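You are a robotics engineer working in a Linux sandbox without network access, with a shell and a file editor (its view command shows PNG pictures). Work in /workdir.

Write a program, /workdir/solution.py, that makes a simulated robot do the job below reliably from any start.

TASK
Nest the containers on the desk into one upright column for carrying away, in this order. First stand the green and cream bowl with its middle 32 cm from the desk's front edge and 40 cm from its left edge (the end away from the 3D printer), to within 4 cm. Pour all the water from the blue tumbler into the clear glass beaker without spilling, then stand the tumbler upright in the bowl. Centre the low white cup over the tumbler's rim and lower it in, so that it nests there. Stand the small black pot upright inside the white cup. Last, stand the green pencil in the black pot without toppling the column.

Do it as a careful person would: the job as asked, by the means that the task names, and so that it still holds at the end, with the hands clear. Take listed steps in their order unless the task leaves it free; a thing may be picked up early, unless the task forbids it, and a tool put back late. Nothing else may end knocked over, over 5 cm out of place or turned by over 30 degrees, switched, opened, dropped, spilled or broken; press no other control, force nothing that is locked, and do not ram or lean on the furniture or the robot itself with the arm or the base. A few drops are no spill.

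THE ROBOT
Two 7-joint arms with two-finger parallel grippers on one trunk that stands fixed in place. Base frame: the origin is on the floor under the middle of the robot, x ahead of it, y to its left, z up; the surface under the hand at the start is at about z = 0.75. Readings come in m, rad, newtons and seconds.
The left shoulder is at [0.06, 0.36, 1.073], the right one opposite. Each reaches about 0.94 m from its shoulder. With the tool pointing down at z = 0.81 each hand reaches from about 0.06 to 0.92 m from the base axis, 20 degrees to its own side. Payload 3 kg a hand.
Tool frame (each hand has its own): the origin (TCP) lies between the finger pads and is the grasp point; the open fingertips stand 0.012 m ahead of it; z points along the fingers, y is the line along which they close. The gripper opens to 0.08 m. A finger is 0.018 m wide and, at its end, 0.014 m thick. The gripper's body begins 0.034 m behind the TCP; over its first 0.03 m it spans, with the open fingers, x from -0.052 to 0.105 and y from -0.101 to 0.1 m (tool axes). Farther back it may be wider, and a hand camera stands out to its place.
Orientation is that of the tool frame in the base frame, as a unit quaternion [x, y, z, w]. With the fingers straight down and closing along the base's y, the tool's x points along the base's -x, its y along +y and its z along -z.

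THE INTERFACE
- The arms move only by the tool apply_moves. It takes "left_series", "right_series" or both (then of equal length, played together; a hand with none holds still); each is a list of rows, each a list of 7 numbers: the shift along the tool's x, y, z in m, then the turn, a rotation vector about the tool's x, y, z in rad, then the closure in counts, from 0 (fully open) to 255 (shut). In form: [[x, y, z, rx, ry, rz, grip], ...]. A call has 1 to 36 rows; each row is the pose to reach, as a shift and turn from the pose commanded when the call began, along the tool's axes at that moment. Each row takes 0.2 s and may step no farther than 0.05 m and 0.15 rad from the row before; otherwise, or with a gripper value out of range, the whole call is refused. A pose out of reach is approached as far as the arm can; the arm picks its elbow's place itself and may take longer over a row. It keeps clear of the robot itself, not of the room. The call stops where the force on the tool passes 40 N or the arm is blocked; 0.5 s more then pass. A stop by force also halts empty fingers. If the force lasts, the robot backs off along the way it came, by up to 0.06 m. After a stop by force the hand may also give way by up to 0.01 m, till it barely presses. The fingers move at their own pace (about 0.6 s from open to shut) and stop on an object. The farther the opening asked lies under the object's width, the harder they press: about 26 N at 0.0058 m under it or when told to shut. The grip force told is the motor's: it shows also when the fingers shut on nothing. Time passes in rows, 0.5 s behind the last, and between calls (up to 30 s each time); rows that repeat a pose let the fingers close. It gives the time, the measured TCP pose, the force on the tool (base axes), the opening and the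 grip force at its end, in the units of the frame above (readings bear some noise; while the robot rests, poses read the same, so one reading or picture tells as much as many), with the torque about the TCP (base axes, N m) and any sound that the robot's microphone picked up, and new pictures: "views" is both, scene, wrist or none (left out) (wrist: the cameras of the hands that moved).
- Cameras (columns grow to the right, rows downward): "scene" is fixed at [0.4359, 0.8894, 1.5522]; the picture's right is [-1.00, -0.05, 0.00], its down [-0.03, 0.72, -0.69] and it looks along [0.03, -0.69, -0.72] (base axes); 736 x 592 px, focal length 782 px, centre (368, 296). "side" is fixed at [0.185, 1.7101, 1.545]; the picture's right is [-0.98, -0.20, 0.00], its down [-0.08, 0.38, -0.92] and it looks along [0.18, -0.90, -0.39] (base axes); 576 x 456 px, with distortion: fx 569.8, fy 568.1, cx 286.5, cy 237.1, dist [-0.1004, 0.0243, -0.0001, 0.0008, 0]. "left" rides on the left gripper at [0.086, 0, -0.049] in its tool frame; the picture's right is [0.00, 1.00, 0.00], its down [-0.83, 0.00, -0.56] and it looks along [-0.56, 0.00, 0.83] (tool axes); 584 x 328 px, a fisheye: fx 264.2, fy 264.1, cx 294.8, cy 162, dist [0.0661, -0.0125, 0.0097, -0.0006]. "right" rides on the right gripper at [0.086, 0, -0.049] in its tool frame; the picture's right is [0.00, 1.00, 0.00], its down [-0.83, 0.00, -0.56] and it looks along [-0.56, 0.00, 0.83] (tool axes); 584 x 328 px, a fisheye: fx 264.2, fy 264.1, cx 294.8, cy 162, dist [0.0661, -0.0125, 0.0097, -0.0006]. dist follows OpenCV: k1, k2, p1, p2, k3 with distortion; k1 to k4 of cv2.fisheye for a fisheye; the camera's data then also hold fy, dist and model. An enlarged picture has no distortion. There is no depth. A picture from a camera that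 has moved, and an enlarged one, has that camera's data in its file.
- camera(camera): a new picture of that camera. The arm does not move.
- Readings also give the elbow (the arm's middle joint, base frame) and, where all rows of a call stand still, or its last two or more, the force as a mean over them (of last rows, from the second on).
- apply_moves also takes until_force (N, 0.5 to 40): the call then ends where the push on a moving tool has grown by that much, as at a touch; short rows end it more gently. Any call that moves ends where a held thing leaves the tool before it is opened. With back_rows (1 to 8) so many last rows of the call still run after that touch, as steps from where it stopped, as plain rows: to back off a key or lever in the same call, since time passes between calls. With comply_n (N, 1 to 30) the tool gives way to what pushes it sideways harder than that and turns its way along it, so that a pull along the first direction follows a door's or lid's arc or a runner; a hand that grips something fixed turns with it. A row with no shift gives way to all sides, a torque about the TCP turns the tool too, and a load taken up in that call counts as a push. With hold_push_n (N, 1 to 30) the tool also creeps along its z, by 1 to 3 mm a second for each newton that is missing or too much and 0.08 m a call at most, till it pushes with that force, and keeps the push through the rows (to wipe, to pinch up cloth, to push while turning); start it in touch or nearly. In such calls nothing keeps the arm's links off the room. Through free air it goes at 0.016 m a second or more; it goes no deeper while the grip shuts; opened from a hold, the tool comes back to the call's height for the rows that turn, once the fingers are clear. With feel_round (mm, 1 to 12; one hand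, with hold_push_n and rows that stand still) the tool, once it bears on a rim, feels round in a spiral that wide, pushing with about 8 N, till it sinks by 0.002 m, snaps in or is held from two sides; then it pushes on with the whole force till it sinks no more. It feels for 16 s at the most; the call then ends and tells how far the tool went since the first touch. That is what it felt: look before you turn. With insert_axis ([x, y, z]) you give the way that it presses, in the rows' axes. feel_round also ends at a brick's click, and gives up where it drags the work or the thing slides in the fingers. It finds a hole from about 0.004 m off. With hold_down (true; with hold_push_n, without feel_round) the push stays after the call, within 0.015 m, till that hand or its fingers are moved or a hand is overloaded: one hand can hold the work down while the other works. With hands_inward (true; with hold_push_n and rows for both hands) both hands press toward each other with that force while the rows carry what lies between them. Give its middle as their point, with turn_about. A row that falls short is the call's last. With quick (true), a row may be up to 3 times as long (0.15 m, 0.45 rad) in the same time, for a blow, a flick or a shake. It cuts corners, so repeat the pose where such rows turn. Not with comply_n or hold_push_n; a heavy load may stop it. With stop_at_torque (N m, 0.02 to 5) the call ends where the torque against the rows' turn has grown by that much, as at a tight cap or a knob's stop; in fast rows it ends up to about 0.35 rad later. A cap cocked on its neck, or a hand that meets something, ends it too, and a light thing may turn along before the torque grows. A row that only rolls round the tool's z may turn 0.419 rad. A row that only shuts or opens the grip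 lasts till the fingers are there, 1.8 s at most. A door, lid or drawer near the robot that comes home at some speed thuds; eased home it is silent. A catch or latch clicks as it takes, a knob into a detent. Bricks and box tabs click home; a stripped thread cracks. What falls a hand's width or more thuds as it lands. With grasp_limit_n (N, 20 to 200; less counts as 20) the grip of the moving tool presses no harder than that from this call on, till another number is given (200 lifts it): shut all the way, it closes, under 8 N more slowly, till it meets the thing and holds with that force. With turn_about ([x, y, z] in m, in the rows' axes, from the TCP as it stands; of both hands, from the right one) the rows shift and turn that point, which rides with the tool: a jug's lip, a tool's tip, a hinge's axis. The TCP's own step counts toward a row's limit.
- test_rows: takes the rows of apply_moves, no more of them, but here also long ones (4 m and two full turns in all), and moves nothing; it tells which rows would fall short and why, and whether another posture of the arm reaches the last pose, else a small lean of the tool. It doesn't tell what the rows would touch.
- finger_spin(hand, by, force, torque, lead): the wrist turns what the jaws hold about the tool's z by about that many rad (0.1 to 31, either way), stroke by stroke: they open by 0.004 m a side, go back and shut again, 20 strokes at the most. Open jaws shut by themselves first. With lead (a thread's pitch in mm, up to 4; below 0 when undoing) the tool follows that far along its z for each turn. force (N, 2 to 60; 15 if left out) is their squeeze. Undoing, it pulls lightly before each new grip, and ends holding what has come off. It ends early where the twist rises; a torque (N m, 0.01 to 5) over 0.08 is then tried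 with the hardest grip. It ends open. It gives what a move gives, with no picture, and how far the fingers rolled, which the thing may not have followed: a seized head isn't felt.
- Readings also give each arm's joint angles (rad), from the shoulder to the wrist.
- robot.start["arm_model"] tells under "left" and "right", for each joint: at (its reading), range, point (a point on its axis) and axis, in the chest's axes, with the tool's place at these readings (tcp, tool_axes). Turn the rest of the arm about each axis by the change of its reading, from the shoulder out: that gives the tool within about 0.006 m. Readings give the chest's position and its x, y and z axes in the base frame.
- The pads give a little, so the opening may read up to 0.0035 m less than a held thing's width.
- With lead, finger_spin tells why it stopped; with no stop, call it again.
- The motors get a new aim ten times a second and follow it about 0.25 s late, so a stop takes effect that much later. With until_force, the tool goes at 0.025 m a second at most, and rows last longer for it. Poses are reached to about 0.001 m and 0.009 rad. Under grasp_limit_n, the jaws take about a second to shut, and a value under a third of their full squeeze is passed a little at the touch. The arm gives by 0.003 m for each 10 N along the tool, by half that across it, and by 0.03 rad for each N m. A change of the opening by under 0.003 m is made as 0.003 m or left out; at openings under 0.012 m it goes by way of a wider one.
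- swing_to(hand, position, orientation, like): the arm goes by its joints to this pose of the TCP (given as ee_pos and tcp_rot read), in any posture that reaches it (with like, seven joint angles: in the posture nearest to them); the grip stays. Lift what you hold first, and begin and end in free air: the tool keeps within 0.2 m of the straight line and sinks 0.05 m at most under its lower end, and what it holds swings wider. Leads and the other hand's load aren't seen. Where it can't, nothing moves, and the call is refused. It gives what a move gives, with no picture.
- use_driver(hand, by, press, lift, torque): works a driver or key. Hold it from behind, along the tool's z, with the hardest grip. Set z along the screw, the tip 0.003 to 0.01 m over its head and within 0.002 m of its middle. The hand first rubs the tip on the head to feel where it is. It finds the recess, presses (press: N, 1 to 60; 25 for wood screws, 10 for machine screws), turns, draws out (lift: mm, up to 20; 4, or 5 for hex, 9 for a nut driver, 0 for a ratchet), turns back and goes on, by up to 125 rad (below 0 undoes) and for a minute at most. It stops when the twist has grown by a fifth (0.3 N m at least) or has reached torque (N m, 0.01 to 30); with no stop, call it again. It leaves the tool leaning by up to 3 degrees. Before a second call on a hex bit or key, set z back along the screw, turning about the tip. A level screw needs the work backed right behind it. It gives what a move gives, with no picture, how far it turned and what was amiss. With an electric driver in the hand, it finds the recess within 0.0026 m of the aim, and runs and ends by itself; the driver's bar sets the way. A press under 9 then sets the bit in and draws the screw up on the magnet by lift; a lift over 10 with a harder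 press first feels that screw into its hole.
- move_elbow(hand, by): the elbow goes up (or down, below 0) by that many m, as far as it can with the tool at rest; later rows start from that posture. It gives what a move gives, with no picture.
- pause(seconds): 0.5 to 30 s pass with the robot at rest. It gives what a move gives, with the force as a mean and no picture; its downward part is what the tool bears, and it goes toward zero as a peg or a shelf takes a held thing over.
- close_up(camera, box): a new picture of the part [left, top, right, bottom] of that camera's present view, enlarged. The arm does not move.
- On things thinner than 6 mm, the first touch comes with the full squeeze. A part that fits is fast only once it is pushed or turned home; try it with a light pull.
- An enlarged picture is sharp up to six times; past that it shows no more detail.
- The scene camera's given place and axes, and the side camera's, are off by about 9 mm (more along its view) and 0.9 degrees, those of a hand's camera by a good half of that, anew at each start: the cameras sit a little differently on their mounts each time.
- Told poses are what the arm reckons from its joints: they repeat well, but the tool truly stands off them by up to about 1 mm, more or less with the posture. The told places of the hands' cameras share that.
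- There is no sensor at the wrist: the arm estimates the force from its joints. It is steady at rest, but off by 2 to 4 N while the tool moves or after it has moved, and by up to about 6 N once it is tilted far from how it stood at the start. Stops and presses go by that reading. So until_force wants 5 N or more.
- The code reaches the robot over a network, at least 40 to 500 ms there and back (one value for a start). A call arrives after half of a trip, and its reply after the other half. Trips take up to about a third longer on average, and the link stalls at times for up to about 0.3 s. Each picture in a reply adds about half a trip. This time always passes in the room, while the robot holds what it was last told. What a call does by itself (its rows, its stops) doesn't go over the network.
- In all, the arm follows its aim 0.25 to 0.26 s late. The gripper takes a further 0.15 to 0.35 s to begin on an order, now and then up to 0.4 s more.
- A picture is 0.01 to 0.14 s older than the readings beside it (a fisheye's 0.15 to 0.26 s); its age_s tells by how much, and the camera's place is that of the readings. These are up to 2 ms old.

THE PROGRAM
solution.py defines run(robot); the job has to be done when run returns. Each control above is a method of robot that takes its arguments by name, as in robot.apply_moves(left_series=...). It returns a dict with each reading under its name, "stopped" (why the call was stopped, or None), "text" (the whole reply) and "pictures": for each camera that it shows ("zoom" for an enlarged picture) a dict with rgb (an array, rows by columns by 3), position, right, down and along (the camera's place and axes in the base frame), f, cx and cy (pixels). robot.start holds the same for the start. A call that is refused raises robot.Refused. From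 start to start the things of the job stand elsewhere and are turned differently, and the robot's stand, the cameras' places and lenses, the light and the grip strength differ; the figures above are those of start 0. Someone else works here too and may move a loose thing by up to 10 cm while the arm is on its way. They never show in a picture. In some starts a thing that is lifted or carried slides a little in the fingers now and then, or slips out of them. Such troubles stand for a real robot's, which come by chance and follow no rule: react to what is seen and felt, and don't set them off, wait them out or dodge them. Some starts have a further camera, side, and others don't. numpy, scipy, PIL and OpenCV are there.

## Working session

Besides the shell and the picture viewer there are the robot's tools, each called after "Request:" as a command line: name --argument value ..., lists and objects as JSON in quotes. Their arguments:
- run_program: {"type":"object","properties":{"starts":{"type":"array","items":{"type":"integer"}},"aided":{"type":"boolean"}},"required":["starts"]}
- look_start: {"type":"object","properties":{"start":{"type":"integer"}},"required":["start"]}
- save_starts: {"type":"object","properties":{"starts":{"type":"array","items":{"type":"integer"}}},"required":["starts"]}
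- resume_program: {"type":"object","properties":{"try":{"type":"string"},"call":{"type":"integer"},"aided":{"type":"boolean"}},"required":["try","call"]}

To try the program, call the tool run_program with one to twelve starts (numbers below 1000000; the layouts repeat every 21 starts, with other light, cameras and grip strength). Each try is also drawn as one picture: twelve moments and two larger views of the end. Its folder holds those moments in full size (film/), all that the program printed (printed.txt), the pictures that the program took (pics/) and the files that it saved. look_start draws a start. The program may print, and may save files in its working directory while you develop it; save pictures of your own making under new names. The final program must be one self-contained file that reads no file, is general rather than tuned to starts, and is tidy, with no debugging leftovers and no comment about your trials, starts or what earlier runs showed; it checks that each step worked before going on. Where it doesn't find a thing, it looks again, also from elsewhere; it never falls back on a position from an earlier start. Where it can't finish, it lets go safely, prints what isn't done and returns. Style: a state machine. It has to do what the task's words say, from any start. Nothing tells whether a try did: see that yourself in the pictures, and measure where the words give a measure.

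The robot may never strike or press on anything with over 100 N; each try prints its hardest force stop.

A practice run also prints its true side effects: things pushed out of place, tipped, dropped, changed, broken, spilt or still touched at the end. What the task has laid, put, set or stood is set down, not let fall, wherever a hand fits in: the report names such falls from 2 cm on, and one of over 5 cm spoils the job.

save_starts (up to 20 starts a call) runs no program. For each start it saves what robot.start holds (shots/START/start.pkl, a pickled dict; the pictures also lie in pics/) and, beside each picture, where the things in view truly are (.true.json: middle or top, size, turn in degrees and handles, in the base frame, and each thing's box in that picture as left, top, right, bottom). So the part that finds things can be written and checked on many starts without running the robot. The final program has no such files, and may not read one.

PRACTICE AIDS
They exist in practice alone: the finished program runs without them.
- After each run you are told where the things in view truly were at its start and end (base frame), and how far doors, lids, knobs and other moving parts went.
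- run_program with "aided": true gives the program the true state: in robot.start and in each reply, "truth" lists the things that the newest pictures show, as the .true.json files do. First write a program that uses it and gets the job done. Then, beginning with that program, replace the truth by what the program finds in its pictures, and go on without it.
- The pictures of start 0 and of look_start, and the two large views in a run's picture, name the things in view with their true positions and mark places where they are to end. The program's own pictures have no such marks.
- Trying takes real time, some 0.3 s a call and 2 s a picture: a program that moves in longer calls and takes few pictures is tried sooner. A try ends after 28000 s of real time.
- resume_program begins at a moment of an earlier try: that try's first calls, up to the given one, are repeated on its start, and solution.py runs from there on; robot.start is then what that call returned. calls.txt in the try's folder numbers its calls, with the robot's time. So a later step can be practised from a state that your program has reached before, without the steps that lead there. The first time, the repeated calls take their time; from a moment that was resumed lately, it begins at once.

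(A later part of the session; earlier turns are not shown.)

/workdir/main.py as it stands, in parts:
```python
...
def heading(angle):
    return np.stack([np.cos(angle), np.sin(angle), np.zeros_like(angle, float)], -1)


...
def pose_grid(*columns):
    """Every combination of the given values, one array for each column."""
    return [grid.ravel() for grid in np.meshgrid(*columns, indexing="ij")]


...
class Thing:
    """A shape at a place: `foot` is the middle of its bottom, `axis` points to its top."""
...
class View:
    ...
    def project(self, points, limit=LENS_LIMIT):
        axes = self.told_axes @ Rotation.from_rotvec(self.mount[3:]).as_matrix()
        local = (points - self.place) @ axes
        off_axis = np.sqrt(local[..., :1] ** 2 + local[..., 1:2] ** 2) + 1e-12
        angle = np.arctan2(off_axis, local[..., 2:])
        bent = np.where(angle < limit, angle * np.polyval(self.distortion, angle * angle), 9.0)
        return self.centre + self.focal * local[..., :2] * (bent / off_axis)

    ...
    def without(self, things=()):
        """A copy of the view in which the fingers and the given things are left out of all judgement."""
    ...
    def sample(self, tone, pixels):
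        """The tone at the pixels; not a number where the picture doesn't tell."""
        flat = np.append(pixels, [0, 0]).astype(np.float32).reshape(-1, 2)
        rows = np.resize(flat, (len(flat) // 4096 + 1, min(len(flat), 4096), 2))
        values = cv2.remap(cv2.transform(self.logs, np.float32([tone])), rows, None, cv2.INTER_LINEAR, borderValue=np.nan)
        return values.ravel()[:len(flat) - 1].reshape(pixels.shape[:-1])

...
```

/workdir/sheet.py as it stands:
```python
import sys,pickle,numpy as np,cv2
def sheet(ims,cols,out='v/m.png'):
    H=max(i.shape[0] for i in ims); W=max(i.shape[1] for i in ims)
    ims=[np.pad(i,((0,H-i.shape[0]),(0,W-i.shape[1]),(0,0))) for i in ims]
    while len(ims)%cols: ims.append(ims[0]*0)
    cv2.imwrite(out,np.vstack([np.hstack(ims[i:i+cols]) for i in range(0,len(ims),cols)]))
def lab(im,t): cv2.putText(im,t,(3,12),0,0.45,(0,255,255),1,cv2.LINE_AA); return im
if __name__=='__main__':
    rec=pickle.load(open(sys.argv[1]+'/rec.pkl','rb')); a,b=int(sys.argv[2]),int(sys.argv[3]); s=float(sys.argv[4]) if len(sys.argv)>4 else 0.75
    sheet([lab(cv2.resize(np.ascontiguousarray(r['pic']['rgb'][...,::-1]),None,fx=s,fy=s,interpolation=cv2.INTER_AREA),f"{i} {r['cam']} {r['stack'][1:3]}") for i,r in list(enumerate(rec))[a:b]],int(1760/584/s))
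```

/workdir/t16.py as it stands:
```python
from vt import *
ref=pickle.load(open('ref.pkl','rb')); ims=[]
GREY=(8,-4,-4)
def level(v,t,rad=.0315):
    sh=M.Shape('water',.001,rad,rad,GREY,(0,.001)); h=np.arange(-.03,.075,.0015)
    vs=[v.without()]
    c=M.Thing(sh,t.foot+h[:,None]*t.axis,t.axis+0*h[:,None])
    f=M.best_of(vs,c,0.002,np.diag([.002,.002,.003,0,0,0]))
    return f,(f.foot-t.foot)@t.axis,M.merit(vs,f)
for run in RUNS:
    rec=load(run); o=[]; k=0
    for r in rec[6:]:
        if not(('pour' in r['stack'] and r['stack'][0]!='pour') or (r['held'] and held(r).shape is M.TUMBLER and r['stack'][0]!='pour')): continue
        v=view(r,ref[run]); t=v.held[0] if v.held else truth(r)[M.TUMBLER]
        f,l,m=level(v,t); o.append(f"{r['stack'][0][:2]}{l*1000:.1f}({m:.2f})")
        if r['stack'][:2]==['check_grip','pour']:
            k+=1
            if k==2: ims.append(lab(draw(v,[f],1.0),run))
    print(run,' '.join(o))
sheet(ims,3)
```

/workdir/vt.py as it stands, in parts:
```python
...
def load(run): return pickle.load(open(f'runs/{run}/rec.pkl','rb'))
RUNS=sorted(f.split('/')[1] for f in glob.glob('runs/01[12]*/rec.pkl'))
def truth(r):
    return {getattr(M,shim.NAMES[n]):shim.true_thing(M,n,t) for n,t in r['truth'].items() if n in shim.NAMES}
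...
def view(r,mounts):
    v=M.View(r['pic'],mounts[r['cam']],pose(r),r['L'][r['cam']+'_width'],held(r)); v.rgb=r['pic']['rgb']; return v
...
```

View /workdir/v/m.png

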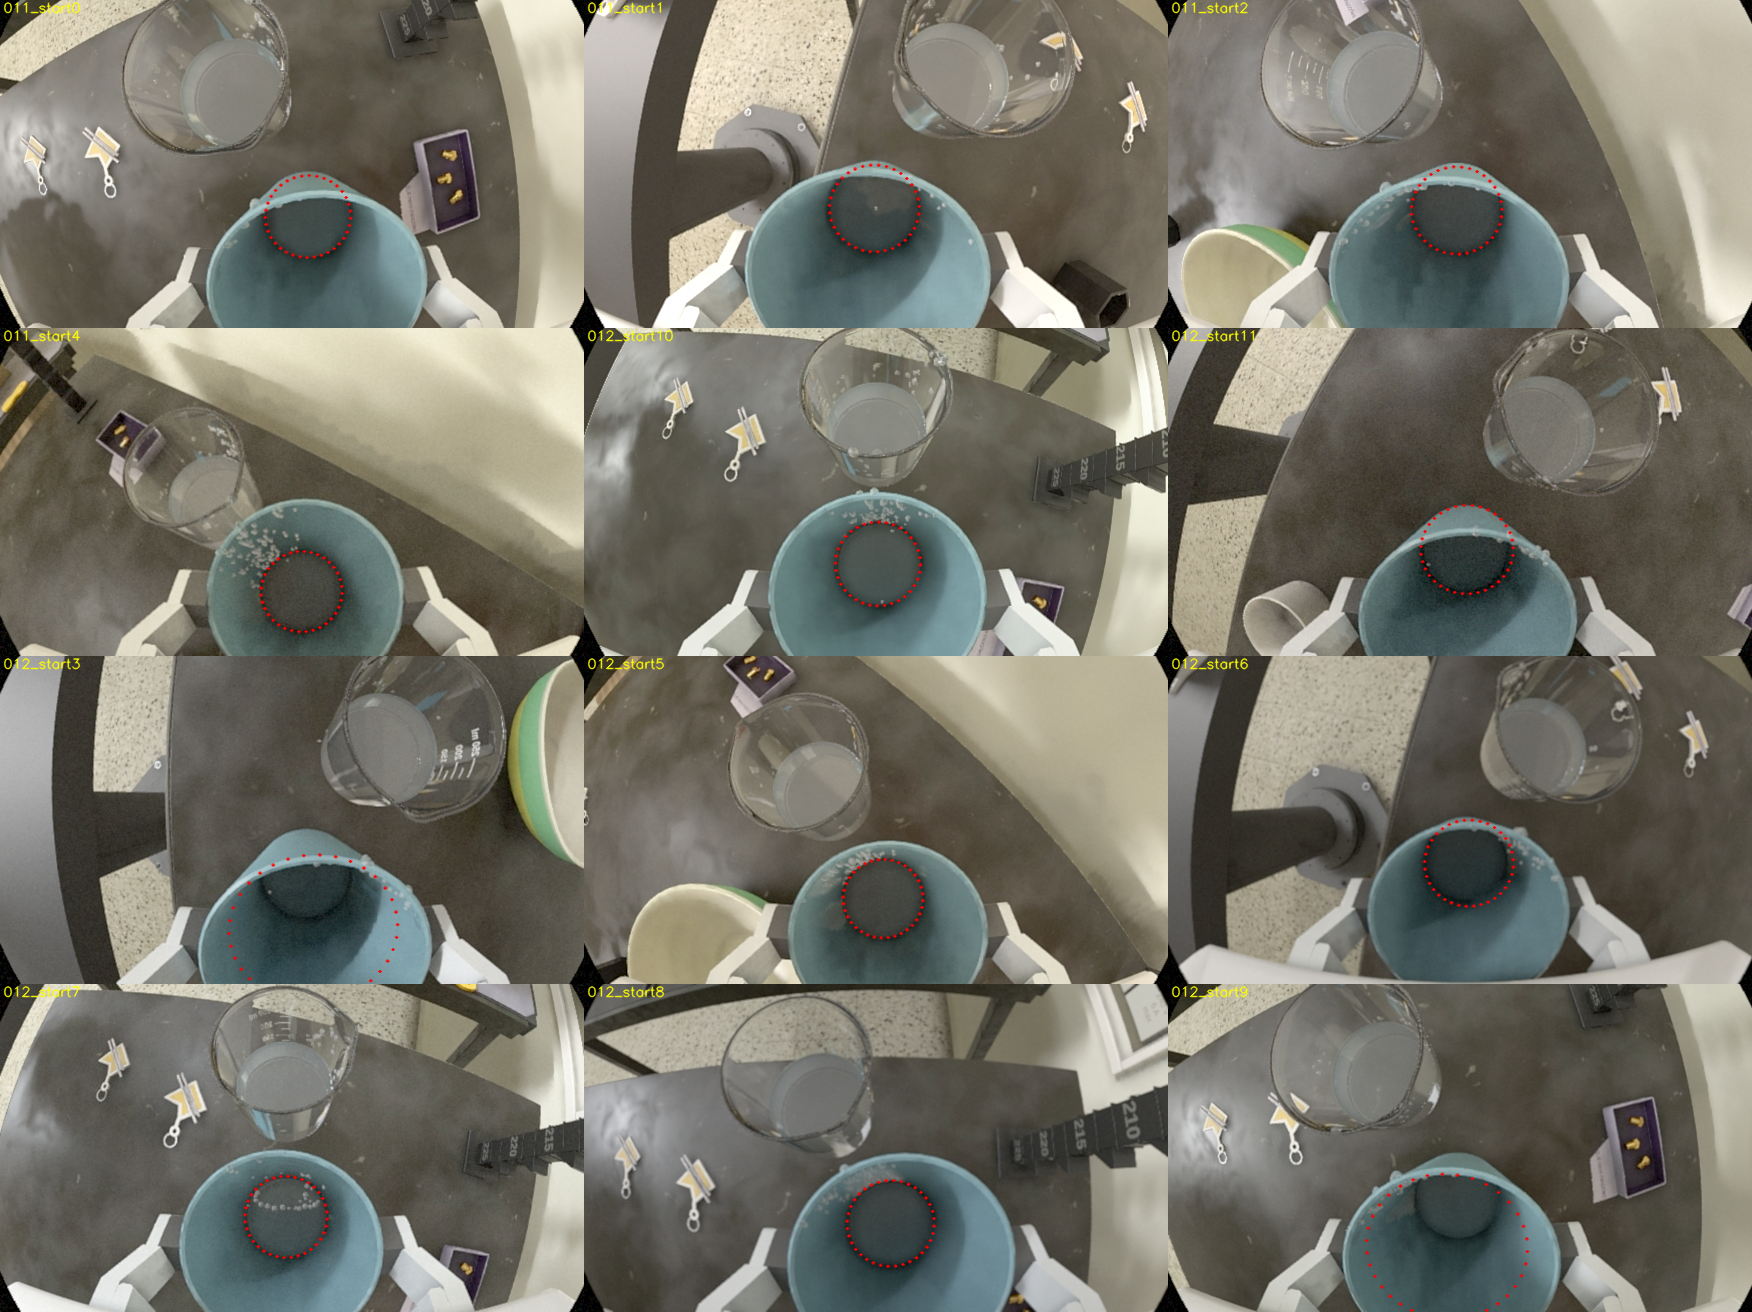

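```bash
cd /workdir && cat > t17.py <<'E'
from vt import *
import collections
ref=pickle.load(open('ref.pkl','rb')); res=collections.defaultdict(list)
def disc(c,r0,r1): 
    r,a=M.pose_grid(np.linspace(r0,r1,5),np.linspace(0,2*np.pi,24,endpoint=False)); return c+r[:,None]*M.heading(a)
for run in RUNS:
    rec=load(run)
    for r in rec[6:]:
        k=len(r['stacked'])
        if k==0 or r['held'] or r['stack'][0] not in('put','inspect'): continue
        v=view(r,ref[run]).without(); T=truth(r); kind='final' if 'inspect' in r['stack'] else 'after'
        b=T[M.BOWL]; t=T[M.TUMBLER] if k>1 else M.Thing(M.TUMBLER,b.foot+.004*M.UP,M.UP)
        S=lambda tone,p: v.sample(tone,v.project(p))
        q=lambda x,f: np.nanquantile(x,f) if np.isfinite(x).sum()>10 else np.nan
        bw=disc(b.top,.05,.07); red=(1,0,0)
        R=q(S(red,bw),.7); B=q(S(M.BLUE,bw),.3)
        wall=np.concatenate([disc(t.foot+h*M.UP,.034,.034) for h in (.06,.07,.08,.09)])
        res[k,kind,'teal80'].append(q(S(M.BLUE,wall),.8)-B)
        res[k,kind,'cup red75'].append(q(S(red,disc(t.top,.018,.03)),.75)-R)
        res[k,kind,'cup blue75'].append(q(S(M.BLUE,disc(t.top,.018,.03)),.75)-B)
        res[k,kind,'pot red60'].append(q(S(red,disc(t.top+.014*M.UP,.002,.012)),.6)-R)
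for k in sorted(res,key=lambda k:(k[2],k)): print(k,np.round(res[k],1))
E
python3 t17.py 2>&1 | grep -v Warn; sed -i 's/rad=.0315/rad=.0295/; s/np.arange(-.03,.075,.0015)/np.arange(.015,.068,.0015)/' t16.py; python3 t16.py
```

```text
(2, 'after', 'cup blue75') [4.2 4.1 4.3 4.1 4.1 4.3 4.1 4.1 4.2 4.1 4.1 4.1]
(3, 'after', 'cup blue75') [0.8 0.6 0.5 0.7 0.8 0.7 0.7 0.8 0.7 0.6 0.6 0.5]
(4, 'after', 'cup blue75') [0.6 0.6 0.6 0.6 0.5 0.5 0.6 0.5 0.6 0.5 0.5 0.5]
(5, 'after', 'cup blue75') [0.6 0.5 0.3 0.5 0.5 0.6 0.9 0.2 0.5 0.4 0.2 0.7]
(5, 'final', 'cup blue75') [0.9 0.9 0.7 0.8 0.6 0.8 0.7 0.6]
(2, 'after', 'cup red75') [-0.6 -0.6 -0.7 -0.7 -0.7 -0.4 -0.5 -0.7 -0.7 -0.7 -0.6 -0.6]
(3, 'after', 'cup red75') [0.6 0.2 0.1 0.3 0.2 0.6 0.4 0.3 0.3 0.2 0.4 0.4]
(4, 'after', 'cup red75') [-0.4 -0.4 -0.4 -0.4 -0.3 -0.5 -0.4 -0.3 -0.5 -0.7 -0.3 -0.3]
(5, 'after', 'cup red75') [-0.3 -0.4 -0.3 -0.2 -0.5 -0.5 -0.6 -0.2 -0.1 -0.1 -0.5 -0.5]
(5, 'final', 'cup red75') [-0.3 -0.3 -0.3 -0.5 -0.4 -0.4 -0.4 -0.4]
(2, 'after', 'pot red60') [-1.2 -1.3 -1.4 -1.2 -1.2 -1.1 -1.2 -1.3 -1.4 -1.2 -1.2 -1.3]
(3, 'after', 'pot red60') [ 0.5  0.1 -0.3  0.1 -0.  -0.2  0.1  0.2  0.1  0.   0.3 -0. ]
(4, 'after', 'pot red60') [-2.2 -2.5 -2.2 -2.4 -2.3 -2.2 -2.5 -2.3 -2.5 -2.5 -2.2 -2.2]
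(5, 'after', 'pot red60') [-1.7 -1.2 -1.2 -1.3 -2.  -2.2 -2.2 -1.2 -1.2 -1.3 -1.5 -1.9]
(5, 'final', 'pot red60') [-2.1 -2.1 -1.9 -2.  -1.8 -2.2 -1.1 -2.1]
(2, 'after', 'teal80') [4.1 4.1 4.2 4.1 4.1 4.2 4.1 4.1 4.1 4.1 4.  4.1]
(3, 'after', 'teal80') [2.5 2.5 1.7 2.5 2.1 2.1 2.5 2.2 2.6 2.2 2.5 1.9]
(4, 'after', 'teal80') [2.6 2.4 2.3 2.5 2.  2.5 2.2 2.3 2.6 2.5 2.4 2.5]
(5, 'after', 'teal80') [2.7 0.8 0.6 2.8 1.8 1.6 1.8 3.1 0.7 2.5 3.2 2.4]
(5, 'final', 'teal80') [3.2 3.4 3.  3.4 2.8 3.2 3.1 3. ]
011_start0 ap54.8(1.00) ap44.8(0.95) ch47.8(0.72) ch47.7(0.72) ch67.8(0.21) ch66.7(0.20)
011_start1 ap48.0(1.00) ap46.6(1.00) ch48.2(0.89) ch47.7(0.89) ch48.7(0.25) ch47.0(0.27)
011_start2 ap44.5(1.00) ap48.2(1.00) ch47.7(0.81) ch49.6(0.81) ch67.3(0.23) ch67.8(0.21)
011_start4 ap49.7(1.00) ap48.5(1.00) ch48.1(1.00) ch50.9(1.00) ch13.0(0.41) ch18.5(0.22)
012_start10 ap43.3(1.00) ap46.5(1.00) ta47.0(1.00) ch47.4(1.00) ch49.6(1.00) ch14.8(0.16) ch31.6(0.19)
012_start11 ap53.6(1.00) ap47.0(0.88) ta48.3(0.75) ch48.2(0.76) ch47.9(0.76) ch13.4(0.30) ch67.8(0.12)
012_start3 ap46.5(1.00) ap47.1(0.82) ta47.5(0.70) ch49.8(0.69) ch45.3(0.73) ch68.2(0.20) ch68.6(0.18)
012_start5 ap47.8(1.00) ap45.2(1.00) ta46.9(1.00) ch46.8(1.00) ch48.0(1.00) ch18.2(0.35) ch13.5(0.43)
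012_start6 ap45.6(1.00) ap46.2(1.00) ta46.3(1.00) ch46.5(1.00) ch50.0(0.96) ch41.4(0.29) ch39.5(0.23)
012_start7 ap43.0(1.00) ap46.3(1.00) ta47.7(1.00) ch48.3(1.00) ch48.2(1.00) ch13.6(0.45) ch14.6(0.42)
012_start8 ap47.1(1.00) ap46.9(1.00) ta48.2(1.00) ch48.2(1.00) ch49.6(1.00) ch13.6(0.28) ch13.8(0.29)
012_start9 ap45.6(1.00) ap44.8(1.00) ta48.1(0.78) ch47.6(0.79) ch48.5(0.78) ch62.5(0.30) ch68.0(0.16)
```

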